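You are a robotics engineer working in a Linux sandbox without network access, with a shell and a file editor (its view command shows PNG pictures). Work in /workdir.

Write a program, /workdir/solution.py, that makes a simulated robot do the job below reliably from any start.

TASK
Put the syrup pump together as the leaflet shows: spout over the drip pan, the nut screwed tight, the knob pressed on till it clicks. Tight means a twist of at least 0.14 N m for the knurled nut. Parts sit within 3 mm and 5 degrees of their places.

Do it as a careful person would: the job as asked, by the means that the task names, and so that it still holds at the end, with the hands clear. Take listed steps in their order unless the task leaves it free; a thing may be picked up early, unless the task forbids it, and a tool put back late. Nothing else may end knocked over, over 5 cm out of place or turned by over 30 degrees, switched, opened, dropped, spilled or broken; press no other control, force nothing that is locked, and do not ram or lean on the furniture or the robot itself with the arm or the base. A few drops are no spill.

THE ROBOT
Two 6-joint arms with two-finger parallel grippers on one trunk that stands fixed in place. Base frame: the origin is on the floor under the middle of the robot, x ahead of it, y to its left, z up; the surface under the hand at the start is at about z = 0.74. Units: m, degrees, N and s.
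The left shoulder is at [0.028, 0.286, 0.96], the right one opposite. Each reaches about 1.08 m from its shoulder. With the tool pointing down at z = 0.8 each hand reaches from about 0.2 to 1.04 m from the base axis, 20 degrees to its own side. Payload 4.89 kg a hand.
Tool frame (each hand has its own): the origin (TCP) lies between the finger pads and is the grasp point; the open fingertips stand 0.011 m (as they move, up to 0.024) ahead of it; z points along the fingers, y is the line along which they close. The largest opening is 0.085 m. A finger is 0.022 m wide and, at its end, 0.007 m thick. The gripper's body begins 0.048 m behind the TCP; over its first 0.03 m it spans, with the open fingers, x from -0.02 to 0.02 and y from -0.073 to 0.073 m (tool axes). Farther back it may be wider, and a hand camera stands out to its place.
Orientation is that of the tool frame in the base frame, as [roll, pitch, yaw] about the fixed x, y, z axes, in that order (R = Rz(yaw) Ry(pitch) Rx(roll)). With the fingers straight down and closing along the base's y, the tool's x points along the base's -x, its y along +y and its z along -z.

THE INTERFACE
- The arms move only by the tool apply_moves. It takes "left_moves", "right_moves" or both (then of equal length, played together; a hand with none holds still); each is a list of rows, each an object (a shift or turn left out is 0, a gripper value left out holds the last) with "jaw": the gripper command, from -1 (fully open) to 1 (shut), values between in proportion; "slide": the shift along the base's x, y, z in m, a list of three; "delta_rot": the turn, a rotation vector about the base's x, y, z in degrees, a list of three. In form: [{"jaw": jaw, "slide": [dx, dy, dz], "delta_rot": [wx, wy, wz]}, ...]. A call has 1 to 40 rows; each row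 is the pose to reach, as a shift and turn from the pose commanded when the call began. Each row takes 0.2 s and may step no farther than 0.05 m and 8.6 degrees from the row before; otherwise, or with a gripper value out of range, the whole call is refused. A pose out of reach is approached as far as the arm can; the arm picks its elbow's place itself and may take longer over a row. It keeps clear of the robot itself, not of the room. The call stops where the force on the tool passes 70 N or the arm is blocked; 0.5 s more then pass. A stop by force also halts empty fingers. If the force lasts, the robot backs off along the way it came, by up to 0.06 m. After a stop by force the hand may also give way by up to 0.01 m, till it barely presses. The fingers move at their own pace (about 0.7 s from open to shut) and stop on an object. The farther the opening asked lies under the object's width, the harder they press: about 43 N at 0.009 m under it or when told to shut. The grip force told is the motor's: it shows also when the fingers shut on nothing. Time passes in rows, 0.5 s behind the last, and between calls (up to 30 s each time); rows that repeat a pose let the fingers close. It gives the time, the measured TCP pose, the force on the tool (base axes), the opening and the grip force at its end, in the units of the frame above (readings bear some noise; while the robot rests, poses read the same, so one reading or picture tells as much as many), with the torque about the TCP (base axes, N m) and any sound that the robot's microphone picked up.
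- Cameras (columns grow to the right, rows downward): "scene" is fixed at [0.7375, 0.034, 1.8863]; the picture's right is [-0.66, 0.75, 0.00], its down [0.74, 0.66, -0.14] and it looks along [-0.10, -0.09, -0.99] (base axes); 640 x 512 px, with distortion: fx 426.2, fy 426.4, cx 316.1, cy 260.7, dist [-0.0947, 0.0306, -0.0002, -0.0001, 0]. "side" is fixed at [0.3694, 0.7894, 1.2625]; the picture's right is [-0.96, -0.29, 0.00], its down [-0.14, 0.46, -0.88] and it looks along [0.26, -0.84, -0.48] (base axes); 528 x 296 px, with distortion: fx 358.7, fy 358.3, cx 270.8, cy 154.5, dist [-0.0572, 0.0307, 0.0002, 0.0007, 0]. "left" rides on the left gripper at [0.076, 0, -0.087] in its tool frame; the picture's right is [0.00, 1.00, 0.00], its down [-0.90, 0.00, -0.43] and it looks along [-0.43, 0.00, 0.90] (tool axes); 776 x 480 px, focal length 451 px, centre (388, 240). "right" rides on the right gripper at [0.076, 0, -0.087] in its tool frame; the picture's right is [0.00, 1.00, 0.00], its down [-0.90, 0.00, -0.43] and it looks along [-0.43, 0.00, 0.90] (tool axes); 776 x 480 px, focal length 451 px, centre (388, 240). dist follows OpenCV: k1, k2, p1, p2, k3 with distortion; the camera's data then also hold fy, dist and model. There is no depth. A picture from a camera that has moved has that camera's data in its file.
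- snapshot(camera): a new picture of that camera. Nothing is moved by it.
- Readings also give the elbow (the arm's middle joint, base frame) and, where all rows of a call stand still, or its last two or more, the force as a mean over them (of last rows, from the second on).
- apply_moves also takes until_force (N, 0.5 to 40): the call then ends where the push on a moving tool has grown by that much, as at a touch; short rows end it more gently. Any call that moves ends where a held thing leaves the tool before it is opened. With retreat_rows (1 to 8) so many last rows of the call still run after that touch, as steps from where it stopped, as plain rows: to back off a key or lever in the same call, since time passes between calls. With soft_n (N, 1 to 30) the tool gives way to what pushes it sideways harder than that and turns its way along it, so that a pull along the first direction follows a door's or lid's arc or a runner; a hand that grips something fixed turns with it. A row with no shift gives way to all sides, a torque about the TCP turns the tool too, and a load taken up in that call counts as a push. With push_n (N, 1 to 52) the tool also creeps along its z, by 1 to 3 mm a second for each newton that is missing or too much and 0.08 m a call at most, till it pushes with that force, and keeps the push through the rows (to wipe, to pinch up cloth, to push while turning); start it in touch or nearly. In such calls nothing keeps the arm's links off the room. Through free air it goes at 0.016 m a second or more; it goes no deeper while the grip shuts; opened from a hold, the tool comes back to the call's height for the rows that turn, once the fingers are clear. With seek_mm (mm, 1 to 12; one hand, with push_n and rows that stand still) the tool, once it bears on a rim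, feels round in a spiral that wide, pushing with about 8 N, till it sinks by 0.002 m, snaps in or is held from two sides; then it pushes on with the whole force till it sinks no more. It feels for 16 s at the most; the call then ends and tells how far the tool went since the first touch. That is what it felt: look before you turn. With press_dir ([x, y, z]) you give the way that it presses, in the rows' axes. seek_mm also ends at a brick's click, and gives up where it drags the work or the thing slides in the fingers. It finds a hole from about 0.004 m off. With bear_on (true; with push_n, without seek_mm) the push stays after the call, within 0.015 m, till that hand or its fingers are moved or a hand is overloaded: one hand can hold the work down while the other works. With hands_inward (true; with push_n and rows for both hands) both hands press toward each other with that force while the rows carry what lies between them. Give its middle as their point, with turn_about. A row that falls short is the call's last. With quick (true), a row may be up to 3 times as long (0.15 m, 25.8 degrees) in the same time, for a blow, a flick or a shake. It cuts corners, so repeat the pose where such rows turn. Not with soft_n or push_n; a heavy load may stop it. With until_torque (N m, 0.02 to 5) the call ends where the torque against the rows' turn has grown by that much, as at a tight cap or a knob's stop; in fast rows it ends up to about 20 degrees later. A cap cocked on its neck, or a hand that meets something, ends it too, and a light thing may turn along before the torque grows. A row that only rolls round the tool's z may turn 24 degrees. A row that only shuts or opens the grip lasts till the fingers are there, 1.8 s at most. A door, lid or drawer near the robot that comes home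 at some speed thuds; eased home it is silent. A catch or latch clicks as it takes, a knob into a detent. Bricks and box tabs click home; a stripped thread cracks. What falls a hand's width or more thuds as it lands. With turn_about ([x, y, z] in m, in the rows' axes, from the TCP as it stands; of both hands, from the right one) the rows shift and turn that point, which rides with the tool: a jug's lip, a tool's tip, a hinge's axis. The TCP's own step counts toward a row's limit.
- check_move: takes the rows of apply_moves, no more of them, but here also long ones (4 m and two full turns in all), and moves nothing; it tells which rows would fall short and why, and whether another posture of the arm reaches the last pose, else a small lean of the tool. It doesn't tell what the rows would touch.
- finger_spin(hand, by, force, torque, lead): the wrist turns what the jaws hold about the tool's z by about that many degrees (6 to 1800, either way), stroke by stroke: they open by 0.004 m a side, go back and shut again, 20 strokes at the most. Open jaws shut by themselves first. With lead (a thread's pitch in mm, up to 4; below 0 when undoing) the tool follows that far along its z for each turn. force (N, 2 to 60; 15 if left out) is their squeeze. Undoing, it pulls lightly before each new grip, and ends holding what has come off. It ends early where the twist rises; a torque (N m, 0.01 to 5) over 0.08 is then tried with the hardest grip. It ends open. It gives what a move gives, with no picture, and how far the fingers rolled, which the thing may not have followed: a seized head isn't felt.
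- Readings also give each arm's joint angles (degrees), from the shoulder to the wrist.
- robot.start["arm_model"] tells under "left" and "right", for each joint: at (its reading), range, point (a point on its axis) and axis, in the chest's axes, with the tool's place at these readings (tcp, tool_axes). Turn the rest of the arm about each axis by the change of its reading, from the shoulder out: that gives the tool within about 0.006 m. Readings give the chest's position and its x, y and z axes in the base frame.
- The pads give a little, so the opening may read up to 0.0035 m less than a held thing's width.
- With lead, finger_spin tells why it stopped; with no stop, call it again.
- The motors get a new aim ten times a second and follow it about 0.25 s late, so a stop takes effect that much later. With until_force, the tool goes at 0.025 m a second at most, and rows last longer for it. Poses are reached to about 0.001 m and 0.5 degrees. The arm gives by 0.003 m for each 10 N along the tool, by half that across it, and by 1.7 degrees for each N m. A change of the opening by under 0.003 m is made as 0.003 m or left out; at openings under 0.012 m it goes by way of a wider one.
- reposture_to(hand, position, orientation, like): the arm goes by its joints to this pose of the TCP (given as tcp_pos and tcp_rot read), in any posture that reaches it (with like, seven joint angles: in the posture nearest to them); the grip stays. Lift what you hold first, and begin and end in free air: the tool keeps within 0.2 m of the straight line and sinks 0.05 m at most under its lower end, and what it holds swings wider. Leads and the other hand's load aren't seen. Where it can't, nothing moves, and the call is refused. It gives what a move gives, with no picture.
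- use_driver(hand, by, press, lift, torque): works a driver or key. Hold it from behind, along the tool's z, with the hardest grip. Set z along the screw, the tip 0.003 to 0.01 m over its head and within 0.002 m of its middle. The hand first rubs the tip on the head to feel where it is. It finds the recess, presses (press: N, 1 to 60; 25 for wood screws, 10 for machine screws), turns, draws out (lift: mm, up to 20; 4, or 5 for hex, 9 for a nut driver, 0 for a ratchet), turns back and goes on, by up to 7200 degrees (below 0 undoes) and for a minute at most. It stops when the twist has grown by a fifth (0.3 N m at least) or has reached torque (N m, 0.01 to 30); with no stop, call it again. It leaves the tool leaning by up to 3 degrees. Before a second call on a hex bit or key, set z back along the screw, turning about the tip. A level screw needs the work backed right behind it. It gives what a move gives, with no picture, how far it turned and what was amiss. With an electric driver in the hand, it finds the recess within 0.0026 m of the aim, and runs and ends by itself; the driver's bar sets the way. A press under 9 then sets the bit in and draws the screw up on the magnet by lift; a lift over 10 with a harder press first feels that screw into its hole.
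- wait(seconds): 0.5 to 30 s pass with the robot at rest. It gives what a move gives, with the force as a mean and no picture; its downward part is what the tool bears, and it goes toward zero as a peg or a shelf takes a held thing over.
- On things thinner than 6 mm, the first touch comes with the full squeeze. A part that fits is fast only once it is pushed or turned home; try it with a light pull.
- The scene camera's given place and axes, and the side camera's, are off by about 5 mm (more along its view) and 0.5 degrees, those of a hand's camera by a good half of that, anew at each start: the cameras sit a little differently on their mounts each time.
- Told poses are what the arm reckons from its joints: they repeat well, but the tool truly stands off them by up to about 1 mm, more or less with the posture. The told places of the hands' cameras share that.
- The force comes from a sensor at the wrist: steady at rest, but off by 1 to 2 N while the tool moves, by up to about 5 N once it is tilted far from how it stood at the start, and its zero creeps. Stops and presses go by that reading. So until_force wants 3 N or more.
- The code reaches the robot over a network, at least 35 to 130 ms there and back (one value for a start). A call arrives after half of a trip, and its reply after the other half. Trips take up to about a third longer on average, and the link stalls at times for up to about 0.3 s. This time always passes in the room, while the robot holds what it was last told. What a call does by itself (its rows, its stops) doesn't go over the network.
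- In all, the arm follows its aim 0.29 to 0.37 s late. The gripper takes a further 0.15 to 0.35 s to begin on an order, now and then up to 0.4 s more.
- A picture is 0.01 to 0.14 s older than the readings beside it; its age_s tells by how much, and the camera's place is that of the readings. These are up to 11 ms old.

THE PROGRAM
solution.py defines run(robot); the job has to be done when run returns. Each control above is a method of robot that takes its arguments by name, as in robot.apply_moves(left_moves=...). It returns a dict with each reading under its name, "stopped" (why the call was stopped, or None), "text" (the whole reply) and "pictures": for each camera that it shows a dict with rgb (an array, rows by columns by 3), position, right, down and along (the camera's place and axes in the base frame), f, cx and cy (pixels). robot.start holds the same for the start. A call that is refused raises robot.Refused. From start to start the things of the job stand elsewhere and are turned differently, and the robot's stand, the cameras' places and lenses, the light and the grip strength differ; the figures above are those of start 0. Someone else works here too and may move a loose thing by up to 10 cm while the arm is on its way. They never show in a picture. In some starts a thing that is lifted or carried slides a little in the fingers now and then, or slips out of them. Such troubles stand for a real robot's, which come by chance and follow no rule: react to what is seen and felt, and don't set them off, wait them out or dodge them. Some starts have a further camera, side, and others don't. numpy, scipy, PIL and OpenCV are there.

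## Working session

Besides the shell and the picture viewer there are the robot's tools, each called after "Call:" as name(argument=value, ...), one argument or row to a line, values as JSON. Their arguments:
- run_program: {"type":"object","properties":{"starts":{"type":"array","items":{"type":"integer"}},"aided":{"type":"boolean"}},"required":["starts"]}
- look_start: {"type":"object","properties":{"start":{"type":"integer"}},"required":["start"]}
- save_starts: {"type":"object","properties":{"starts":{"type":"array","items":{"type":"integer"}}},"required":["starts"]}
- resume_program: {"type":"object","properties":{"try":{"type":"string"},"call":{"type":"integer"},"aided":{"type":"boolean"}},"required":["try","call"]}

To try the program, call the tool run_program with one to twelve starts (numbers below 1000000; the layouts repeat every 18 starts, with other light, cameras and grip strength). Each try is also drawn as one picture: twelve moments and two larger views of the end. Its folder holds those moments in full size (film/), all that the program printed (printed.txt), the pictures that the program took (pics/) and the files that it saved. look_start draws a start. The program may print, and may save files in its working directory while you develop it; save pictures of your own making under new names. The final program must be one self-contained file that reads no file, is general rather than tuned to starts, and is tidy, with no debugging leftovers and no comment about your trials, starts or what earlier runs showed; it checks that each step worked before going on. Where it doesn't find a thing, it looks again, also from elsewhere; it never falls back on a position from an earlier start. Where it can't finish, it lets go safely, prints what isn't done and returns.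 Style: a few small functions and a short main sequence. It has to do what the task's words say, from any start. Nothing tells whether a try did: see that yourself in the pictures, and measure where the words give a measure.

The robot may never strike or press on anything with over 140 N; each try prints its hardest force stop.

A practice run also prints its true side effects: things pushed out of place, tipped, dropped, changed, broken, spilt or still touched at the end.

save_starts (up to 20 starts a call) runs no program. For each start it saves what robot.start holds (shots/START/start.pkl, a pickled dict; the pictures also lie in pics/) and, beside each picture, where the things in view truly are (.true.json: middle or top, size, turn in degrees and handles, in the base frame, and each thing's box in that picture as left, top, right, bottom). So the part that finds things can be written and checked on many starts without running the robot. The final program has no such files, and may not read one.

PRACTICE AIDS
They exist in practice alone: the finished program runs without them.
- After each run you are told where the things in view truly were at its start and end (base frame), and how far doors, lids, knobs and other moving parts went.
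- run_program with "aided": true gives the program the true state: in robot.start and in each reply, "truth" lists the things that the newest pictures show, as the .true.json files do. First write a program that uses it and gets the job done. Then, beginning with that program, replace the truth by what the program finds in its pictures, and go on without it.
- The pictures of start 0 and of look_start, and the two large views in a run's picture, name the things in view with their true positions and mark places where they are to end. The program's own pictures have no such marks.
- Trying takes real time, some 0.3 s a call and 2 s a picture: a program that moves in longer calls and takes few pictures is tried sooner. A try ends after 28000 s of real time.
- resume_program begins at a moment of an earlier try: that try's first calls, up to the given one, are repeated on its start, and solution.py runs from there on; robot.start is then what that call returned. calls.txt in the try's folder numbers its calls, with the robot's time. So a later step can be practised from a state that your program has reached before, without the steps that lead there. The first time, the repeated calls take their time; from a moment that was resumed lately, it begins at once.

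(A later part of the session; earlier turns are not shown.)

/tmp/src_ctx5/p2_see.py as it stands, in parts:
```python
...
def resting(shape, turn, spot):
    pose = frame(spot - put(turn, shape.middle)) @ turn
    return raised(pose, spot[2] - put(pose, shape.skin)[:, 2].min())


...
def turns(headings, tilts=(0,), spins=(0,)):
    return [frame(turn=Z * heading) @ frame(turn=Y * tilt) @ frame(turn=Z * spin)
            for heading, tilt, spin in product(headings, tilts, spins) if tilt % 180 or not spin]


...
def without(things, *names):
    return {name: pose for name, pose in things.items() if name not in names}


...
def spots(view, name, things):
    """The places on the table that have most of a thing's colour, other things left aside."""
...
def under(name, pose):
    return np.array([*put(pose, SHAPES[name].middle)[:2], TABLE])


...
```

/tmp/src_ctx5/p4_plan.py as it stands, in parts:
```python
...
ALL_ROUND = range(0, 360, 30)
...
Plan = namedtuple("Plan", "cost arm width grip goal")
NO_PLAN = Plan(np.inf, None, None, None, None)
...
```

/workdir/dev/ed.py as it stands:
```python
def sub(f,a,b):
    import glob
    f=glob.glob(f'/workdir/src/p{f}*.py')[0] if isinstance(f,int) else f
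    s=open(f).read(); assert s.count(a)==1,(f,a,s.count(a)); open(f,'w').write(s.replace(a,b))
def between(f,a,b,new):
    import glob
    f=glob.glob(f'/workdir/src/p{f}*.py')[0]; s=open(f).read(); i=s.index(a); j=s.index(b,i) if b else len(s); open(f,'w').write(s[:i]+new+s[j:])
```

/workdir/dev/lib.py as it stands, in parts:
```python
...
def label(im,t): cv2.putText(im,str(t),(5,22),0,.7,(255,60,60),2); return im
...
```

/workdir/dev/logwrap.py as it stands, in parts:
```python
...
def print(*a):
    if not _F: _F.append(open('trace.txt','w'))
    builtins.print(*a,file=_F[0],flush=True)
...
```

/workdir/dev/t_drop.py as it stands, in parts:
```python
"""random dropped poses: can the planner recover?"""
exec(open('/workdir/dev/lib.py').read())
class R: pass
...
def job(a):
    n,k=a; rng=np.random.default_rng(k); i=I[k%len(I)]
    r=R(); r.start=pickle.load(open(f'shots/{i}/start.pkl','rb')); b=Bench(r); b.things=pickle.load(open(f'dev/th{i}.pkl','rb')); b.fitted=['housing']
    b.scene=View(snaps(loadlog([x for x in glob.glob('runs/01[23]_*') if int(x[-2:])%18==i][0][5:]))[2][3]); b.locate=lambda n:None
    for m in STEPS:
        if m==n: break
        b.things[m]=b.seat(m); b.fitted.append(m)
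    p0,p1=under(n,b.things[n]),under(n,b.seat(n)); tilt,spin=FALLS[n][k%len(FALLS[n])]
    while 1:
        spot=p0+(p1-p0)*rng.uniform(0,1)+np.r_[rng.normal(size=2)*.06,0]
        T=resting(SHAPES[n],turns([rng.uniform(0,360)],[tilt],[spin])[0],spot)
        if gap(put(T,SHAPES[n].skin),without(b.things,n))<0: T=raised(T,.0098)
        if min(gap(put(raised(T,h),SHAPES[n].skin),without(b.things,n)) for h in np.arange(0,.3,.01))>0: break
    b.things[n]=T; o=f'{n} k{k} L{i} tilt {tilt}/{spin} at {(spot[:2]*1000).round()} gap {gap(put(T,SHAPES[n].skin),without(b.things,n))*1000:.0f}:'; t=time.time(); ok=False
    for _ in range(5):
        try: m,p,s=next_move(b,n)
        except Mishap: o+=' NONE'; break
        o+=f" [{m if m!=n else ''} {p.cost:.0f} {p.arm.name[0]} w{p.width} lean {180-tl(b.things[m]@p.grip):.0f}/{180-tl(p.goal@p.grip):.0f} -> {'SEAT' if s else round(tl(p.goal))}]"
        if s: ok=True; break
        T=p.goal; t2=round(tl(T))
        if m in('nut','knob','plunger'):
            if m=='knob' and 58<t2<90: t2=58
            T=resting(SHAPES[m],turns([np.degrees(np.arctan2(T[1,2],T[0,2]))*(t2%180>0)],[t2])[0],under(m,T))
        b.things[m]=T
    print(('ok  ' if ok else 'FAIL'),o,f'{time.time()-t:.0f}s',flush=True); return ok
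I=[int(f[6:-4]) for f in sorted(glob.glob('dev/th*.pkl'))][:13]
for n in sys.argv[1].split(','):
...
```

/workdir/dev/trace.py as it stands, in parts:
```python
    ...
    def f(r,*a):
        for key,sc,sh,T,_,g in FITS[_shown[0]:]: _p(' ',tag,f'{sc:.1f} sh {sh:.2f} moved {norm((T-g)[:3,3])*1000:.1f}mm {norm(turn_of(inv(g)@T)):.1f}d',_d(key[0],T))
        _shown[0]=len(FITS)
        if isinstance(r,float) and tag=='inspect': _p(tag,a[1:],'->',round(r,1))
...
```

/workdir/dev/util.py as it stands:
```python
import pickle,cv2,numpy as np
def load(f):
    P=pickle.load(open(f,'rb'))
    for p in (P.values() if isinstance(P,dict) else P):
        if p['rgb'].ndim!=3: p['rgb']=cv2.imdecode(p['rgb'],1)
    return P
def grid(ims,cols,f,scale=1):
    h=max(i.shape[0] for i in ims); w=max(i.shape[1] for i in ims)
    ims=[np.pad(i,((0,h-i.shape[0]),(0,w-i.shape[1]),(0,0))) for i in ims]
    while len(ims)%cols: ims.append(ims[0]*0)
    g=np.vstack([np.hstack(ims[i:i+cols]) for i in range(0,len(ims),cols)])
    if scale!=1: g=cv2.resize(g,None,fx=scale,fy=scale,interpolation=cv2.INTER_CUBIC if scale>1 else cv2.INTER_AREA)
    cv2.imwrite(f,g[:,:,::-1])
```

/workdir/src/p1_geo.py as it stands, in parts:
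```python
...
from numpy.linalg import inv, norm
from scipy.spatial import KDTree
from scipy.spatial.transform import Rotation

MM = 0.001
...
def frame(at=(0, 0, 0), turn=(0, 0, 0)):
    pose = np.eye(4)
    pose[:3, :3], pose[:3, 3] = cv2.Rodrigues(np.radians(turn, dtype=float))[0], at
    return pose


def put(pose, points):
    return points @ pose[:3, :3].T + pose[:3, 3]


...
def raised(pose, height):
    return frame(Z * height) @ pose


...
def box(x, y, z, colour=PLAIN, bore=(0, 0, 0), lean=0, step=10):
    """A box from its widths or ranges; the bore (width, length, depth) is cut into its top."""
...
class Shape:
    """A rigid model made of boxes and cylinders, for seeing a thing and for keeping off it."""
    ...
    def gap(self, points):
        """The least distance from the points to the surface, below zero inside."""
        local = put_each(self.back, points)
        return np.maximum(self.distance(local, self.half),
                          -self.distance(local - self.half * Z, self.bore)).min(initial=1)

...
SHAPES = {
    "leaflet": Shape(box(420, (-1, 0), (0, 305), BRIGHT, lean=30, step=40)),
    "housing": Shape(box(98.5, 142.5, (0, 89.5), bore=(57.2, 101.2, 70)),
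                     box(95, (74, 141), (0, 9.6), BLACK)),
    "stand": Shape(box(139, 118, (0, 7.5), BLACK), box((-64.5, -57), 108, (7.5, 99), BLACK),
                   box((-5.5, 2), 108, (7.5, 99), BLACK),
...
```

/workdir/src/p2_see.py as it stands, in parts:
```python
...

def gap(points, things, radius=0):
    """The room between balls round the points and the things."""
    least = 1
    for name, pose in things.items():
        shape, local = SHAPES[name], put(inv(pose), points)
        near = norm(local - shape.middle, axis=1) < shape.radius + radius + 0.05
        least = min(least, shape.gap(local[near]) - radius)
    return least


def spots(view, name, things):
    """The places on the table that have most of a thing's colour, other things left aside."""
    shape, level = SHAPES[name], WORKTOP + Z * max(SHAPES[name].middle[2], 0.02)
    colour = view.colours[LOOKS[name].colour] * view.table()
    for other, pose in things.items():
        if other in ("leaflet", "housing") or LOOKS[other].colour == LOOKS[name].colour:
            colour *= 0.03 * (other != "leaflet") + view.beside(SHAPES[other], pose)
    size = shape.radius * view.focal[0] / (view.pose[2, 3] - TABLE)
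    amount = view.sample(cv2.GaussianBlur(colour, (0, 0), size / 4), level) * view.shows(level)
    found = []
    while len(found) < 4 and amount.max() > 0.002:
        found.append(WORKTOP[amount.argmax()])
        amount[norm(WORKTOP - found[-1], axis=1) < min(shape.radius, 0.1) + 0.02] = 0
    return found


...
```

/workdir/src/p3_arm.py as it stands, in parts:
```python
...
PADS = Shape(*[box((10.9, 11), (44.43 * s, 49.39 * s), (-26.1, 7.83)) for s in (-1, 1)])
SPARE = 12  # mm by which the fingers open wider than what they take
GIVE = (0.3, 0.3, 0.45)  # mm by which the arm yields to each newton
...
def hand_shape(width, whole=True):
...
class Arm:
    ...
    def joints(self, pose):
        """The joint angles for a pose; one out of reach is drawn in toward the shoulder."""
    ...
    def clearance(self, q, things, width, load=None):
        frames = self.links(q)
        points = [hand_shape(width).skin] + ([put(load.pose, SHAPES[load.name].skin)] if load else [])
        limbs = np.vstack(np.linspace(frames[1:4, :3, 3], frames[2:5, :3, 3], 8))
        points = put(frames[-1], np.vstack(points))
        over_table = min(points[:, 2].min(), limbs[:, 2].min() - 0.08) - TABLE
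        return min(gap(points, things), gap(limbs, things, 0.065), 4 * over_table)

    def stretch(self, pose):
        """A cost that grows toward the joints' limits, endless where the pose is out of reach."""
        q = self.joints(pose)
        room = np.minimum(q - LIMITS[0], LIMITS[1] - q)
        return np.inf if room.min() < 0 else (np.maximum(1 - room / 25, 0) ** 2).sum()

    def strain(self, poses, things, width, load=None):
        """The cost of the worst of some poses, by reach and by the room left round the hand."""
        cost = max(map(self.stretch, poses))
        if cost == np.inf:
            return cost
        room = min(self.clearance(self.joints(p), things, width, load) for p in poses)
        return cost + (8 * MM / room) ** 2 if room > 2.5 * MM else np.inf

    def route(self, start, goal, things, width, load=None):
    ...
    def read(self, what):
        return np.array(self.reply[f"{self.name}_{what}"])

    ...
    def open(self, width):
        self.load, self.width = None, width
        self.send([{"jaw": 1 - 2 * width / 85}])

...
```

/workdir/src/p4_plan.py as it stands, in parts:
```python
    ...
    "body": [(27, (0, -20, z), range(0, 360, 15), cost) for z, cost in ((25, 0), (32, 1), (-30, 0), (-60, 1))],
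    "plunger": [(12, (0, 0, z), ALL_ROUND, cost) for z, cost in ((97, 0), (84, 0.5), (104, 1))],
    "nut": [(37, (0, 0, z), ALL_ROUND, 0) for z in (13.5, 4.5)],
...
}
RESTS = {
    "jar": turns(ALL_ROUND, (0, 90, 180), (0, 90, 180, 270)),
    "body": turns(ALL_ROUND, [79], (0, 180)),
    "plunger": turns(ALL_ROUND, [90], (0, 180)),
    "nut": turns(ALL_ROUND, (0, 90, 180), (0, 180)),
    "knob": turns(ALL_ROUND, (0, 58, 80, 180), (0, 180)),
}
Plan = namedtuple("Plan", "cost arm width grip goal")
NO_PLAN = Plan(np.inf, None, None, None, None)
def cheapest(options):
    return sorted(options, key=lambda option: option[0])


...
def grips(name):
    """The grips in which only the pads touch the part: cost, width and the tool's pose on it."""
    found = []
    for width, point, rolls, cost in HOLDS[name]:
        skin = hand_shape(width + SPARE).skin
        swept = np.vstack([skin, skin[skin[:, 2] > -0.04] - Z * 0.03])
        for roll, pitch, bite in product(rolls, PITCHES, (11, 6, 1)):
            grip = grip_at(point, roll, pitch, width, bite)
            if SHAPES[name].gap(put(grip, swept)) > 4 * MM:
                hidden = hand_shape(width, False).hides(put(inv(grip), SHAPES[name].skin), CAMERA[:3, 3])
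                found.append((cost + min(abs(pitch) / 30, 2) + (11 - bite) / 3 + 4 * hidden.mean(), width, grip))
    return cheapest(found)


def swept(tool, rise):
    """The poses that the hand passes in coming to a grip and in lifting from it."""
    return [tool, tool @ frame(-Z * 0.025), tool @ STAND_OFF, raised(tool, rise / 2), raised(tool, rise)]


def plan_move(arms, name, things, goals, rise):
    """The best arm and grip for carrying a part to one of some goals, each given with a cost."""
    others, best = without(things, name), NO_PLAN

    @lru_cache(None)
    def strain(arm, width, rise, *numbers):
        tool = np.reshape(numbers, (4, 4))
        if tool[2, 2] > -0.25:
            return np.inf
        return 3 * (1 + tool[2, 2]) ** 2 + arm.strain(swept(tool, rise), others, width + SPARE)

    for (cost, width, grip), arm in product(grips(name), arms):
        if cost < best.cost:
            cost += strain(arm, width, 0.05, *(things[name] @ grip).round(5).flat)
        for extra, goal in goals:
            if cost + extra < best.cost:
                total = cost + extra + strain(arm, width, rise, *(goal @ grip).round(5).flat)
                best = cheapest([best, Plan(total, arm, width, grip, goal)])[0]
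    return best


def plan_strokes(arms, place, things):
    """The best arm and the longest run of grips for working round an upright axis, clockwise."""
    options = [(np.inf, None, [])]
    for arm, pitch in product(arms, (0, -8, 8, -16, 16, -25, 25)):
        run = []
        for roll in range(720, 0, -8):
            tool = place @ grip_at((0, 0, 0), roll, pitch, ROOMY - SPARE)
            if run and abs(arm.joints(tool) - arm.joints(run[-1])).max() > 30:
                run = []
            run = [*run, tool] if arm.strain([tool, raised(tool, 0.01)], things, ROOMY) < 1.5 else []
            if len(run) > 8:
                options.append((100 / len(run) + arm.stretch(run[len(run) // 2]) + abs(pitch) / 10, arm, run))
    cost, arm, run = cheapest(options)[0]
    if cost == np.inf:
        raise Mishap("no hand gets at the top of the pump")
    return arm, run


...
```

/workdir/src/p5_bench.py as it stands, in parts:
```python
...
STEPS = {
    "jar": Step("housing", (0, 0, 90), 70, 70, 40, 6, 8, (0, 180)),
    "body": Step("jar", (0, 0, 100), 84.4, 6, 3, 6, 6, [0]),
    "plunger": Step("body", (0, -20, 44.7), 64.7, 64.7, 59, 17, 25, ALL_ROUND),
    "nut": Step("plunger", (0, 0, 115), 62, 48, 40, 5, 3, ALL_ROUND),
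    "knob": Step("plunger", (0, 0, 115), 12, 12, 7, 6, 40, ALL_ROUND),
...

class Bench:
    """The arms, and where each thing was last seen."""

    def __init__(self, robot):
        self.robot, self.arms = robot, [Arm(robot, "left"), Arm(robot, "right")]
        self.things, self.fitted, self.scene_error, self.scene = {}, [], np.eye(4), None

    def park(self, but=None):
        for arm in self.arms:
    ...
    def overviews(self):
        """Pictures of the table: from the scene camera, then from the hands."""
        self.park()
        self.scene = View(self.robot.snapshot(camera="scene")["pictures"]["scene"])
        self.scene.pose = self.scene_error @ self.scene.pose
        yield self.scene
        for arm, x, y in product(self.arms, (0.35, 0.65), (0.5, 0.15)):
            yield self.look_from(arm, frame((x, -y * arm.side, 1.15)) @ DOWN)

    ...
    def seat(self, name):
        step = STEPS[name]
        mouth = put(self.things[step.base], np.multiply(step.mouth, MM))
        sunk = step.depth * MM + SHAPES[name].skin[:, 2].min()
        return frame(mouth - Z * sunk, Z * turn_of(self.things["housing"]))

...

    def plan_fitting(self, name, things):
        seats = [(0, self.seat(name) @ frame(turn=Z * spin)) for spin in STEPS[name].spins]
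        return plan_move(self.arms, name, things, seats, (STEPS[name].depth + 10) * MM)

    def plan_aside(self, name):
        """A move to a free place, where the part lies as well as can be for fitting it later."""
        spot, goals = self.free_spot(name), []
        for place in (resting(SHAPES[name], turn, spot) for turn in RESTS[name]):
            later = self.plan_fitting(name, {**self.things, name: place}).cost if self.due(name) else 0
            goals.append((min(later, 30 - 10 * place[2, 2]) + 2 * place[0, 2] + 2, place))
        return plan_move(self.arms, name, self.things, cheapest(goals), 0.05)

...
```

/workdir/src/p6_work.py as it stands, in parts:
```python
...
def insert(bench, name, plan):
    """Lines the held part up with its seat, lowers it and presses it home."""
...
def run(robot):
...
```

View /workdir/pics/a.png

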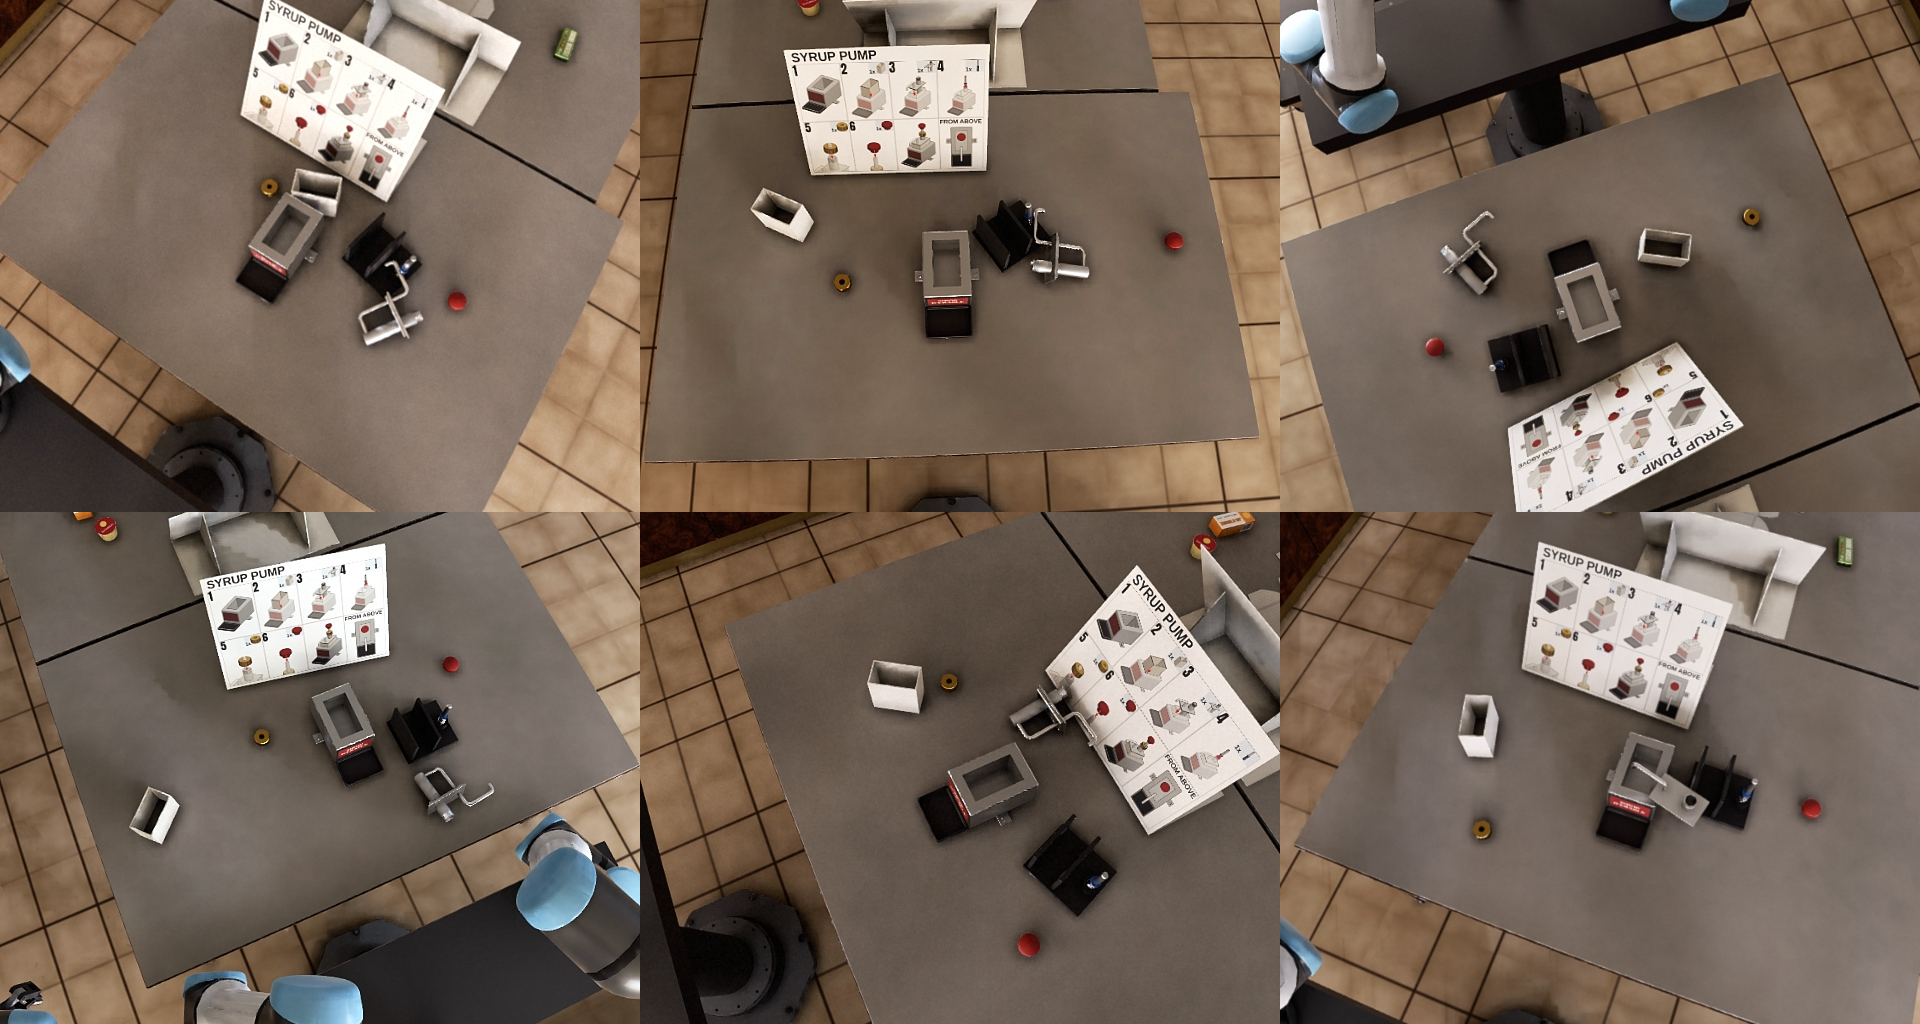

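```bash
cd /workdir && python3 - <<'E'
import sys; sys.path.insert(0,'dev')
from ed import *
sub(3,'''SPARE = 12 ''','''SHOULDERS = Shape(box((-200, 270), 1200, (850, 1050), step=500))
SPARE = 12 ''')
sub(5,'''        self.scene.pose = self.scene_error @ self.scene.pose
''','''        self.scene.pose = self.scene_error @ self.scene.pose
        self.scene.screens.append((SHOULDERS, np.eye(4), 0))
''')
E
sleep 420; cat /tmp/t_drop.txt
```

```text
plunger 2388 grips 6 s
ok   plunger k0 L0 tilt 90/0 at [ 726. -291.] gap 28: [ 7 r w12 lean 30/60 -> SEAT] 9s
ok   plunger k2 L10 tilt 90/0 at [ 622. -221.] gap 2: [ 7 r w12 lean 30/60 -> SEAT] 14s
ok   plunger k3 L12 tilt 90/0 at [ 746. -224.] gap 21: [ 7 r w12 lean 30/60 -> SEAT] 9s
ok   plunger k4 L14 tilt 90/0 at [837. 172.] gap 8: [ 8 l w12 lean 15/75 -> SEAT] 7s
FAIL plunger k1 L1 tilt 90/0 at [812. -25.] gap 22: NONE 225s
ok   plunger k6 L17 tilt 90/0 at [ 853. -323.] gap 6: [ 8 r w12 lean 33/75 -> SEAT] 8s
ok   plunger k5 L15 tilt 90/0 at [ 902. -262.] gap 23: [ 14 r w12 lean 0/0 -> 90] [ 7 r w12 lean 30/60 -> SEAT] 220s
ok   plunger k7 L2 tilt 90/0 at [ 714. -365.] gap 1: [ 21 r w12 lean 0/0 -> 90] [ 7 r w12 lean 30/60 -> SEAT] 189s
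ok   plunger k9 L4 tilt 90/0 at [ 756. -315.] gap 0: [knob 3 r w39 lean 0/0 -> 0] [ 7 r w12 lean 15/75 -> SEAT] 26s
ok   plunger k8 L3 tilt 90/0 at [ 852. -210.] gap 22: [ 13 r w12 lean 0/0 -> 90] [ 7 r w12 lean 30/60 -> SEAT] 192s
```

```bash
cd /workdir && pkill -f t_drop.py; export OMP_NUM_THREADS=1 OPENBLAS_NUM_THREADS=1; cat > /tmp/prof.py <<'E'
import sys; sys.argv=['x','','0']
src=open('/workdir/dev/t_drop.py').read().split("for n in sys.argv[1]")[0]; exec(src)
import cProfile,pstats
print(len(hand_shape(24).skin)); grips('plunger')
cProfile.run("job(('plunger',0))",'/tmp/p.out'); pstats.Stats('/tmp/p.out').sort_stats('cumtime').print_stats(22)
E
python3 /tmp/prof.py | cut -c1-150
```

```text
1446
ok   plunger k0 L0 tilt 90/0 at [ 726. -291.] gap 28: [ 7 r w12 lean 30/60 -> SEAT] 11s
Mon Jan  4 00:17:09 2027    /tmp/p.out

         7121043 function calls (7024313 primitive calls) in 12.351 seconds

   Ordered by: cumulative time
   List reduced from 338 to 22 due to restriction <22>

   ncalls  tottime  percall  cumtime  percall filename:lineno(function)
        1    0.000    0.000   12.351   12.351 {built-in method builtins.exec}
        1    0.000    0.000   12.351   12.351 <string>:1(<module>)
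        1    0.002    0.002   12.351   12.351 <string>:6(job)
        1    0.000    0.000   11.115   11.115 /workdir/src/p6_work.py:148(next_move)
        1    0.003    0.003   11.109   11.109 /workdir/src/p5_bench.py:167(plan_fitting)
        1    0.054    0.054   11.105   11.105 /workdir/src/p4_plan.py:60(plan_move)
     5328    0.020    0.000   11.026    0.002 /workdir/src/p4_plan.py:64(strain)
     1792    0.010    0.000   10.889    0.006 /workdir/src/p3_arm.py:99(strain)
106703/18953    0.027    0.000    9.912    0.001 {built-in method builtins.min}
     5766    0.015    0.000    9.778    0.002 /workdir/src/p3_arm.py:104(<genexpr>)
     4805    0.078    0.000    9.039    0.002 /workdir/src/p3_arm.py:85(clearance)
     9803    0.759    0.000    8.107    0.001 /workdir/src/p2_see.py:244(gap)
    68585    0.429    0.000    4.775    0.000 /workdir/src/p1_geo.py:131(gap)
   137170    2.361    0.000    3.785    0.000 /workdir/src/p1_geo.py:125(distance)
    13765    0.545    0.000    1.723    0.000 /workdir/src/p3_arm.py:71(joints)
   454304    1.475    0.000    1.475    0.000 {method 'reduce' of 'numpy.ufunc' objects}
    74016    1.105    0.000    1.105    0.000 /workdir/src/p1_geo.py:32(put)
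15572/6612    0.010    0.000    1.099    0.000 {built-in method builtins.max}
     8960    0.061    0.000    1.091    0.000 /workdir/src/p3_arm.py:93(stretch)
        1    0.000    0.000    0.928    0.928 /workdir/src/p5_bench.py:20(__init__)
        2    0.003    0.002    0.928    0.464 /workdir/src/p3_arm.py:55(__init__)
```

```bash
cd /workdir && export OMP_NUM_THREADS=1 OPENBLAS_NUM_THREADS=1; python3 - <<'E'
import sys; sys.path.insert(0,'dev')
from ed import *
between(2,'def gap(points, things','def spots(','''def gap(points, things, radius=0):
    """The room between balls round the points and the things."""
    least = 1
    for name, pose in things.items():
        shape = SHAPES[name]
        near = cdist(points, [put(pose, shape.middle)])[:, 0] < shape.radius + radius + 0.05
        if near.any():
            least = min(least, shape.gap(put(inv(pose), points[near])) - radius)
    return least


''')
sub(1,"from scipy.spatial import KDTree\n","from scipy.spatial import KDTree\nfrom scipy.spatial.distance import cdist\n")
sub(1,".min(initial=1)",".min()")
sub(3,'''        cost = max(map(self.stretch, poses))
        if cost == np.inf:
            return cost
        room = min(self.clearance(self.joints(p), things, width, load) for p in poses)
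        return cost + (8 * MM / room) ** 2 if room > 2.5 * MM else np.inf
''','''        cost, room = 0, 1
        for pose in poses:
            cost = max(cost, self.stretch(pose))
            room = min(room, self.clearance(self.joints(pose), things, width)) if cost < np.inf else 0
            if room < 2.5 * MM:
                return np.inf
        return cost + (8 * MM / room) ** 2
''')
sub(3,"def strain(self, poses, things, width, load=None):","def strain(self, poses, things, width):")
between(4,'def plan_move(','def plan_strokes(','''def slant(tool):
    """A cost for a hand that does not point straight down."""
    return 3 * (1 + tool[2, 2]) ** 2 if tool[2, 2] < -0.25 else np.inf


def plan_move(arms, name, things, goals, rise):
    """The best arm and grip for carrying a part to one of some goals, each given with a cost."""
    pose, others, best = things[name], without(things, name), NO_PLAN

    @lru_cache(None)
    def strain(arm, width, rise, *tool):
        return arm.strain(swept(np.reshape(tool, (4, 4)), rise), others, width + SPARE)

    options = [(cost + slant(pose @ grip), width, grip) for cost, width, grip in grips(name)]
    options = [(cost + extra + slant(goal @ grip), width, grip, goal)
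               for cost, width, grip in options if cost < np.inf for extra, goal in goals]
    for cost, width, grip, goal in cheapest(options):
        if cost >= best.cost:
            break
        for arm in arms:
            total = cost + strain(arm, width, 0.05, *(pose @ grip).round(5).flat)
            if total < best.cost:
                total += strain(arm, width, rise, *(goal @ grip).round(5).flat)
                best = cheapest([best, Plan(total, arm, width, grip, goal)])[0]
    return best


''')
between(4,'RESTS = {','Plan = ','''RESTS = {
    "jar": turns(range(0, 180, 30), (0, 180)) + turns(ALL_ROUND, [90], (0, 90)),
    "body": turns(ALL_ROUND, [79], (0, 180)),
    "plunger": turns(ALL_ROUND, [90]),
    "nut": turns([0], (0, 180)) + turns(ALL_ROUND, [90]),
    "knob": turns([0], (0, 180)) + turns(ALL_ROUND, (58, 80)),
}
''')
sub(4,'''    "plunger": [(12, (0, 0, z), ALL_ROUND, cost) for z, cost in ((97, 0), (84, 0.5), (104, 1))],''',
'''    "plunger": [(width, (0, 0, z), ALL_ROUND, cost)
                for width, z, cost in ((12, 97, 0), (12, 84, 0.5), (12, 104, 1), (19, 12, 3))],''')
sub(4,"    return cheapest(found)\n","    return found\n")
sub(5,'''    def plan_fitting(self, name, things):
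        seats = [(0, self.seat(name) @ frame(turn=Z * spin)) for spin in STEPS[name].spins]
        return plan_move(self.arms, name, things, seats, (STEPS[name].depth + 10) * MM)
''','''    def plan_fitting(self, name, things):
        seats = [(0, seat) for seat in alike(name, self.seat(name))]
        return plan_move(self.arms, name, things, seats, (STEPS[name].depth + 10) * MM)
''')
sub(5,'''            goals.append((min(later, 30 - 10 * place[2, 2]) + 2 * place[0, 2] + 2, place))
        return plan_move(self.arms, name, self.things, cheapest(goals), 0.05)''','''            cost = min(later, 30 - 10 * place[2, 2]) + 2 * place[0, 2]
            goals += [(cost, goal) for goal in alike(name, place)]
        return plan_move(self.arms, name, self.things, goals, 0.05)''')
sub(5,'''class Bench:''','''def alike(name, pose):
    """The poses that differ from one only by the part's symmetry."""
    return [pose @ frame(turn=Z * spin) for spin in STEPS[name].spins]


class Bench:''')
E
(nohup python3 dev/t_drop.py knob,nut,plunger,body,jar 24 > /tmp/t_drop.txt 2>&1 &); sleep 500; cat /tmp/t_drop.txt
```

```text
knob 936 grips 1 s
ok   knob k0 L0 tilt 0/0 at [ 548. -106.] gap 18: [ 1 l w39 lean 0/0 -> SEAT] 1s
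ok   knob k1 L1 tilt 58/0 at [ 807. -220.] gap 3: [ 6 r w39 lean 27/45 -> SEAT] 1s
ok   knob k3 L12 tilt 0/0 at [ 604. -266.] gap 1000: [ 1 r w39 lean 8/8 -> SEAT] 1s
ok   knob k2 L10 tilt 180/0 at [ 573. -371.] gap 44: [ 11 l w39 lean 30/70 -> 80] [ 1 r w39 lean 50/8 -> SEAT] 9s
FAIL knob k4 L14 tilt 58/0 at [833. 161.] gap 14: NONE 8s
ok   knob k6 L17 tilt 0/0 at [ 805. -367.] gap 39: [ 0 r w39 lean 0/0 -> SEAT] 0s
ok   knob k7 L2 tilt 58/0 at [ 751. -311.] gap 4: [ 6 r w39 lean 26/60 -> SEAT] 1s
FAIL knob k5 L15 tilt 180/0 at [ 721. -156.] gap 10: NONE 10s
ok   knob k8 L3 tilt 180/0 at [ 838. -302.] gap 7: [ 10 r w39 lean 30/70 -> 80] [ 1 r w39 lean 50/8 -> SEAT] 6s
ok   knob k9 L4 tilt 0/0 at [804. -43.] gap 4: [ 6 l w39 lean 8/8 -> SEAT] 2s
ok   knob k11 L6 tilt 180/0 at [ 786. -397.] gap 36: [ 10 r w39 lean 30/70 -> 80] [ 1 r w39 lean 50/8 -> SEAT] 6s
FAIL knob k10 L5 tilt 58/0 at [748. -91.] gap 1: NONE 10s
ok   knob k12 L8 tilt 0/0 at [ 708. -242.] gap 4: [ 3 r w39 lean 30/30 -> SEAT] 1s
ok   knob k13 L0 tilt 58/0 at [423.  -8.] gap 35: [ 1 l w39 lean 50/8 -> SEAT] 0s
ok   knob k15 L10 tilt 0/0 at [ 587. -220.] gap 31: [ 2 r w39 lean 30/30 -> SEAT] 1s
ok   knob k16 L12 tilt 58/0 at [783. -99.] gap 13: [ 4 r w39 lean 13/45 -> SEAT] 1s
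ok   knob k14 L1 tilt 180/0 at [690. -81.] gap 20: [ 10 r w39 lean 30/70 -> 80] [ 1 r w39 lean 50/8 -> SEAT] 8s
ok   knob k18 L15 tilt 0/0 at [ 985. -317.] gap 1000: [ 1 r w39 lean 8/8 -> SEAT] 0s
ok   knob k19 L17 tilt 58/0 at [ 591. -249.] gap 86: [ 1 r w39 lean 50/8 -> SEAT] 0s
ok   knob k17 L14 tilt 180/0 at [866.  -3.] gap 14: [ 50 r w39 lean 15/15 -> 180] [ 10 r w39 lean 45/55 -> 80] [ 1 l w39 lean 50/8 -> SEAT] 14s
ok   knob k20 L2 tilt 180/0 at [ 754. -371.] gap 5: [ 10 r w39 lean 30/70 -> 80] [ 1 r w39 lean 43/15 -> SEAT] 8s
ok   knob k21 L3 tilt 0/0 at [ 956. -226.] gap 77: [ 1 r w39 lean 8/8 -> SEAT] 0s
ok   knob k22 L4 tilt 58/0 at [ 750. -269.] gap 42: [ 1 r w39 lean 43/15 -> SEAT] 0s
ok   knob k23 L5 tilt 180/0 at [ 674. -147.] gap 59: [ 10 r w39 lean 30/70 -> 80] [ 1 r w39 lean 50/8 -> SEAT] 8s
knob 21 / 24
nut 1872 grips 1 s
ok   nut k0 L0 tilt 0/0 at [585. 133.] gap 84: [ 1 l w37 lean 0/0 -> SEAT] 1s
ok   nut k2 L10 tilt 90/0 at [537. -14.] gap 38: [ 3 l w37 lean 60/30 -> SEAT] 1s
ok   nut k3 L12 tilt 0/0 at [696. 245.] gap 1000: [ 3 r w37 lean 8/8 -> SEAT] 1s
ok   nut k1 L1 tilt 180/0 at [820. 152.] gap 20: [ 7 l w37 lean 30/60 -> 90] [ 3 l w37 lean 45/45 -> SEAT] 9s
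ok   nut k4 L14 tilt 180/0 at [827. 196.] gap 48: [ 6 l w37 lean 30/60 -> 90] [ 3 l w37 lean 45/45 -> SEAT] 8s
ok   nut k6 L17 tilt 0/0 at [ 833. -129.] gap 25: [ 3 r w37 lean 8/8 -> SEAT] 1s
FAIL nut k5 L15 tilt 90/0 at [666. -31.] gap 1: NONE 13s
ok   nut k8 L3 tilt 90/0 at [751.  80.] gap 89: [ 17 l w37 lean 15/75 -> SEAT] 1s
ok   nut k7 L2 tilt 180/0 at [725. -26.] gap 27: [ 6 l w37 lean 30/60 -> 90] [ 3 l w37 lean 45/45 -> SEAT] 9s
ok   nut k9 L4 tilt 0/0 at [837. 185.] gap 88: [ 2 l w37 lean 0/0 -> SEAT] 1s
ok   nut k11 L6 tilt 90/0 at [745. 208.] gap 1000: [ 4 l w37 lean 30/60 -> SEAT] 0s
ok   nut k12 L8 tilt 0/0 at [741. 166.] gap 1000: [ 1 l w37 lean 0/0 -> SEAT] 1s
ok   nut k10 L5 tilt 180/0 at [783. 144.] gap 97: [ 6 l w37 lean 30/60 -> 90] [ 3 l w37 lean 45/45 -> SEAT] 8s
ok   nut k13 L0 tilt 180/0 at [437.  81.] gap 48: [ 6 l w37 lean 30/60 -> 90] [ 3 l w37 lean 45/45 -> SEAT] 9s
ok   nut k15 L10 tilt 0/0 at [566. -13.] gap 40: [ 1 l w37 lean 0/0 -> SEAT] 1s
FAIL nut k14 L1 tilt 90/0 at [691.   3.] gap 8: NONE 12s
ok   nut k17 L14 tilt 90/0 at [780. 259.] gap 119: [ 4 l w37 lean 30/60 -> SEAT] 0s
ok   nut k18 L15 tilt 0/0 at [582. 136.] gap 1000: [ 1 r w37 lean 0/0 -> SEAT] 1s
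ok   nut k16 L12 tilt 180/0 at [883. 156.] gap 1000: [ 6 l w37 lean 30/60 -> 90] [ 3 l w37 lean 45/45 -> SEAT] 8s
ok   nut k20 L2 tilt 90/0 at [704. 177.] gap 1000: [ 3 l w37 lean 45/45 -> SEAT] 1s
ok   nut k19 L17 tilt 180/0 at [782.  73.] gap 74: [ 6 l w37 lean 30/60 -> 90] [ 3 l w37 lean 45/45 -> SEAT] 9s
FAIL nut k21 L3 tilt 0/0 at [ 927. -102.] gap 18: NONE 12s
ok   nut k23 L5 tilt 90/0 at [652. 115.] gap 75: [ 3 l w37 lean 60/30 -> SEAT] 0s
ok   nut k22 L4 tilt 180/0 at [823. 242.] gap 156: [ 6 l w37 lean 30/60 -> 90] [ 3 l w37 lean 45/45 -> SEAT] 7s
nut 21 / 24
plunger 3144 grips 8 s
ok   plunger k0 L0 tilt 90/0 at [ 726. -291.] gap 28: [ 7 r w12 lean 30/60 -> SEAT] 1s
ok   plunger k2 L10 tilt 90/0 at [ 622. -221.] gap 2: [ 7 r w12 lean 30/60 -> SEAT] 1s
ok   plunger k3 L12 tilt 90/0 at [ 746. -224.] gap 21: [ 7 r w12 lean 30/60 -> SEAT] 1s
ok   plunger k4 L14 tilt 90/0 at [837. 172.] gap 8: [ 8 l w12 lean 15/75 -> SEAT] 0s
FAIL plunger k1 L1 tilt 90/0 at [812. -25.] gap 22: NONE 12s
ok   plunger k6 L17 tilt 90/0 at [ 853. -323.] gap 6: [ 8 r w12 lean 33/75 -> SEAT] 1s
ok   plunger k5 L15 tilt 90/0 at [ 902. -262.] gap 23: [ 12 r w12 lean 0/0 -> 90] [ 7 r w12 lean 30/60 -> SEAT] 13s
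ok   plunger k7 L2 tilt 90/0 at [ 714. -365.] gap 1: [ 19 r w12 lean 0/0 -> 90] [ 7 r w12 lean 30/60 -> SEAT] 12s
ok   plunger k9 L4 tilt 90/0 at [ 756. -315.] gap 0: [knob 0 r w39 lean 8/50 -> 58] [ 7 r w12 lean 15/75 -> SEAT] 3s
ok   plunger k8 L3 tilt 90/0 at [ 852. -210.] gap 22: [ 11 r w12 lean 0/0 -> 90] [ 7 r w12 lean 30/60 -> SEAT] 14s
ok   plunger k10 L5 tilt 90/0 at [ 757. -190.] gap 6: [ 12 r w19 lean 0/0 -> 90] [ 7 r w12 lean 30/60 -> SEAT] 13s
ok   plunger k11 L6 tilt 90/0 at [ 868. -210.] gap 15: [ 12 r w12 lean 0/0 -> 90] [ 7 l w12 lean 30/60 -> SEAT] 11s
ok   plunger k13 L0 tilt 90/0 at [455.   6.] gap 10: [ 7 l w12 lean 30/60 -> SEAT] 1s
ok   plunger k12 L8 tilt 90/0 at [ 696. -256.] gap 7: [ 14 r w19 lean 0/0 -> 90] [ 7 l w12 lean 30/60 -> SEAT] 15s
ok   plunger k15 L10 tilt 90/0 at [ 664. -362.] gap 2: [ 14 r w12 lean 52/45 -> SEAT] 1s
ok   plunger k14 L1 tilt 90/0 at [688. -58.] gap 5: [ 10 r w12 lean 30/0 -> 90] [ 7 r w12 lean 30/60 -> SEAT] 16s
ok   plunger k16 L12 tilt 90/0 at [ 799. -180.] gap 7: [ 12 r w19 lean 0/0 -> 90] [ 7 l w12 lean 30/60 -> SEAT] 14s
ok   plunger k17 L14 tilt 90/0 at [ 941. -195.] gap 13: [ 10 r w12 lean 15/15 -> 90] [ 7 r w12 lean 30/60 -> SEAT] 10s
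ok   plunger k18 L15 tilt 90/0 at [ 732. -161.] gap 9: [ 13 r w19 lean 0/0 -> 90] [ 7 r w12 lean 30/60 -> SEAT] 16s
ok   plunger k19 L17 tilt 90/0 at [ 826. -271.] gap 6: [ 12 r w19 lean 0/0 -> 90] [ 7 l w12 lean 30/60 -> SEAT] 17s
ok   plunger k21 L3 tilt 90/0 at [ 913. -223.] gap 43: [ 10 r w12 lean 0/0 -> 90] [ 7 r w12 lean 30/60 -> SEAT] 9s
ok   plunger k22 L4 tilt 90/0 at [725. -38.] gap 1: [ 9 r w12 lean 33/75 -> SEAT] 1s
ok   plunger k23 L5 tilt 90/0 at [ 966. -229.] gap 7: [ 8 r w12 lean 15/75 -> SEAT] 1s
FAIL plunger k20 L2 tilt 90/0 at [ 805. -191.] gap 7: NONE 17s
plunger 22 / 24
body 2862 grips 28 s
ok   body k0 L0 tilt 79/0 at [ 789. -453.] gap 1000: [ 2 r w27 lean 50/30 -> SEAT] 0s
ok   body k1 L1 tilt 79/180 at [ 687. -122.] gap 5: [ 2 l w27 lean 50/30 -> SEAT] 0s
ok   body k2 L10 tilt 79/0 at [ 445. -181.] gap 7: [ 4 r w27 lean 34/60 -> SEAT] 1s
ok   body k4 L14 tilt 79/0 at [608.  99.] gap 24: [ 4 r w27 lean 36/45 -> SEAT] 1s
ok   body k5 L15 tilt 79/180 at [ 658. -178.] gap 2: [ 7 l w27 lean 15/75 -> SEAT] 2s
ok   body k6 L17 tilt 79/0 at [ 862. -181.] gap 4: [ 3 r w27 lean 36/45 -> SEAT] 0s
ok   body k7 L2 tilt 79/180 at [826.  22.] gap 45: [ 3 l w27 lean 50/30 -> SEAT] 0s
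ok   body k3 L12 tilt 79/180 at [964. -76.] gap 2: [ 4 l w27 lean 51/51 -> 79] [ 2 l w27 lean 50/30 -> SEAT] 9s
ok   body k9 L4 tilt 79/180 at [842. 204.] gap 67: [ 2 l w27 lean 50/30 -> SEAT] 0s
ok   body k8 L3 tilt 79/0 at [900. 107.] gap 1: [ 6 l w27 lean 61/45 -> SEAT] 1s
ok   body k10 L5 tilt 79/0 at [ 693. -249.] gap 29: [ 2 r w27 lean 49/30 -> SEAT] 0s
ok   body k12 L8 tilt 79/0 at [ 579. -235.] gap 32: [ 4 r w27 lean 24/60 -> SEAT] 1s
ok   body k13 L0 tilt 79/180 at [421. -17.] gap 20: [ 3 l w27 lean 50/30 -> SEAT] 0s
ok   body k14 L1 tilt 79/0 at [632. -58.] gap 12: [ 2 r w27 lean 64/15 -> SEAT] 0s
ok   body k15 L10 tilt 79/180 at [ 492. -110.] gap 1: [ 3 r w27 lean 50/30 -> SEAT] 0s
ok   body k16 L12 tilt 79/0 at [918.  74.] gap 29: [ 4 l w27 lean 51/45 -> SEAT] 0s
ok   body k17 L14 tilt 79/180 at [643. -18.] gap 16: [ 4 l w27 lean 24/60 -> SEAT] 0s
ok   body k11 L6 tilt 79/180 at [873. 202.] gap 63: [ 3 l w27 lean 19/19 -> 79] [ 2 l w27 lean 50/30 -> SEAT] 10s
ok   body k18 L15 tilt 79/0 at [648.  69.] gap 22: [ 3 l w27 lean 59/30 -> SEAT] 0s
ok   body k20 L2 tilt 79/0 at [913.  66.] gap 57: [ 3 r w27 lean 54/30 -> SEAT] 0s
ok   body k21 L3 tilt 79/180 at [835.  43.] gap 10: [ 2 l w27 lean 49/30 -> SEAT] 0s
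ok   body k19 L17 tilt 79/180 at [ 900. -127.] gap 2: [ 10 r w27 lean 24/60 -> SEAT] 3s
ok   body k22 L4 tilt 79/0 at [707. 191.] gap 34: [ 4 r w27 lean 24/60 -> SEAT] 1s
ok   body k23 L5 tilt 79/180 at [ 877. -317.] gap 1: [ 3 r w27 lean 50/30 -> SEAT] 0s
body 24 / 24
jar 992 grips 1 s
ok   jar k0 L0 tilt 0/0 at [643.  88.] gap 24: [ 1 r w56 lean 0/0 -> SEAT] 0s
ok   jar k1 L1 tilt 90/0 at [646. -69.] gap 14: [ 8 r w3 lean 60/30 -> SEAT] 0s
ok   jar k2 L10 tilt 90/90 at [424. -10.] gap 46: [ 3 l w56 lean 60/30 -> SEAT] 0s
ok   jar k4 L14 tilt 0/0 at [810. 205.] gap 19: [ 1 l w56 lean 0/0 -> SEAT] 0s
ok   jar k3 L12 tilt 180/0 at [591. 259.] gap 1000: [ 5 l w56 lean 45/45 -> 90] [ 3 l w56 lean 60/30 -> SEAT] 4s
FAIL jar k5 L15 tilt 90/0 at [767. 244.] gap 122: [body 0 r w27 lean 36/50 -> 79] NONE 5s
ok   jar k7 L2 tilt 180/0 at [655.  -0.] gap 26: [ 5 l w56 lean 45/45 -> 90] [ 3 l w56 lean 60/30 -> SEAT] 3s
ok   jar k6 L17 tilt 90/90 at [798.  71.] gap 33: [ 4 l w56 lean 0/0 -> 90] [ 3 l w56 lean 60/30 -> SEAT] 7s
ok   jar k8 L3 tilt 0/0 at [904. 205.] gap 8: [ 1 l w56 lean 8/8 -> SEAT] 0s
ok   jar k10 L5 tilt 90/90 at [845. 207.] gap 21: [ 4 l w56 lean 0/0 -> 90] [ 4 l w56 lean 60/30 -> SEAT] 5s
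ok   jar k11 L6 tilt 180/0 at [957. 277.] gap 21: [ 6 l w56 lean 45/45 -> 90] [ 4 l w56 lean 60/30 -> SEAT] 4s
FAIL jar k9 L4 tilt 90/0 at [893. 382.] gap 23: [body 0 r w27 lean 19/19 -> 79] [nut 1 l w37 lean 0/0 -> 0] NONE 11s
ok   jar k12 L8 tilt 0/0 at [820. 172.] gap 59: [ 1 l w56 lean 0/0 -> SEAT] 0s
ok   jar k13 L0 tilt 90/0 at [436.  59.] gap 0: [ 9 l w3 lean 60/30 -> SEAT] 0s
ok   jar k15 L10 tilt 180/0 at [403. -62.] gap 11: [ 6 l w56 lean 45/45 -> 90] [ 3 l w56 lean 60/30 -> SEAT] 5s
ok   jar k16 L12 tilt 0/0 at [822. 163.] gap 9: [ 1 l w56 lean 0/0 -> SEAT] 0s
ok   jar k14 L1 tilt 90/90 at [836.  80.] gap 8: [ 7 l w56 lean 45/45 -> 90] [ 4 l w56 lean 60/30 -> SEAT] 8s
ok   jar k18 L15 tilt 90/90 at [697. 191.] gap 199: [body 0 r w27 lean 36/50 -> 79] [ 4 l w56 lean 45/45 -> SEAT] 1s
FAIL jar k17 L14 tilt 90/0 at [816. 299.] gap 13: [nut 1 l w37 lean 0/0 -> 0] NONE 7s
ok   jar k19 L17 tilt 180/0 at [758. 178.] gap 16: [ 5 l w56 lean 45/45 -> 90] [ 3 l w56 lean 60/30 -> SEAT] 5s
ok   jar k20 L2 tilt 0/0 at [ 593. -156.] gap 2: [ 1 r w56 lean 0/0 -> SEAT] 0s
ok   jar k21 L3 tilt 90/0 at [770. 228.] gap 3: [body 0 r w27 lean 33/32 -> 79] [ 12 r w3 lean 60/30 -> SEAT] 0s
ok   jar k22 L4 tilt 90/90 at [698. 145.] gap 1: [ 4 r w56 lean 60/30 -> SEAT] 0s
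ok   jar k23 L5 tilt 180/0 at [826.  87.] gap 3: [ 5 l w56 lean 45/45 -> 90] [ 4 l w56 lean 60/30 -> SEAT] 5s
jar 21 / 24
```

```bash
cd /workdir && export OMP_NUM_THREADS=1 OPENBLAS_NUM_THREADS=1; cat > dev/t_pick.py <<'E'
"""random dropped poses: is there any pick? draws the ones without"""
exec(open('/workdir/dev/lib.py').read())
class R: pass
FALLS={'jar':[(0,0),(90,0),(90,90),(180,0)],'body':[(79,0),(79,180)],'plunger':[(90,0)],'nut':[(0,0),(180,0),(90,0)],'knob':[(0,0),(58,0),(180,0)]}
I=[int(f[6:-4]) for f in sorted(glob.glob('dev/th*.pkl'))][:13]
r=R(); r.start=pickle.load(open(f'shots/0/start.pkl','rb')); b=Bench(r)
def scene(n,k):
    rng=np.random.default_rng(k); i=I[k%len(I)]; b.things=pickle.load(open(f'dev/th{i}.pkl','rb')); b.fitted=['housing']
    for m in STEPS:
        if m==n: break
        b.things[m]=b.seat(m); b.fitted.append(m)
    p0,p1=under(n,b.things[n]),under(n,b.seat(n)); tilt,spin=FALLS[n][k%len(FALLS[n])]
    b.things={m:b.things[m] for m in ['leaflet','stand']+b.fitted}
    while 1:
        spot=p0+(p1-p0)*rng.uniform(0,1)+np.r_[rng.normal(size=2)*.06,0]
        T=resting(SHAPES[n],turns([rng.uniform(0,360)],[tilt],[spin])[0],spot)
        if gap(put(T,SHAPES[n].skin),b.things)<0: T=raised(T,.0098)
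        if min(gap(put(raised(T,h),SHAPES[n].skin),b.things) for h in np.arange(0,.3,.01))>0: return T,dict(b.things),tilt
def job(a):
    n,k=a; T,th,tilt=scene(n,k)
    for c,w,g in cheapest(grips(n)):
        if slant(T@g)<np.inf and any(arm.strain(swept(T@g,.05),th,w+SPARE)<np.inf for arm in b.arms): return None
    im=np.zeros((300,300,3),np.uint8); c=put(T,SHAPES[n].middle)
    for m,p in {**th,n:T}.items():
        for q in put(p,SHAPES[m].edges[:,:3]): cv2.circle(im,(int(150-(q[1]-c[1])*900),int(150-(q[0]-c[0])*900)),1,(255,80,80) if m==n else (int(80+min(175,(q[2]-.74)*1200)),)*3,-1)
    return label(im,f'{k} t{tilt} x{c[0]:.2f}')
exec(os.environ.get('MOD',''))
ims=[]
for n in sys.argv[1].split(','):
    grips(n); r=[x for x in Pool(2).map(job,[(n,k) for k in range(int(sys.argv[2]))],1) if x is not None]; print(n,len(grips(n)),'fails',len(r),flush=True); ims+=r
grid(ims,7,'pics/a.png')
E
time python3 dev/t_pick.py knob,nut,plunger 150
```

```text
knob 936 fails 16
nut 1872 fails 6
plunger 3144 fails 28
real	2m16.174s
user	4m9.045s
sys	0m0.621s
```

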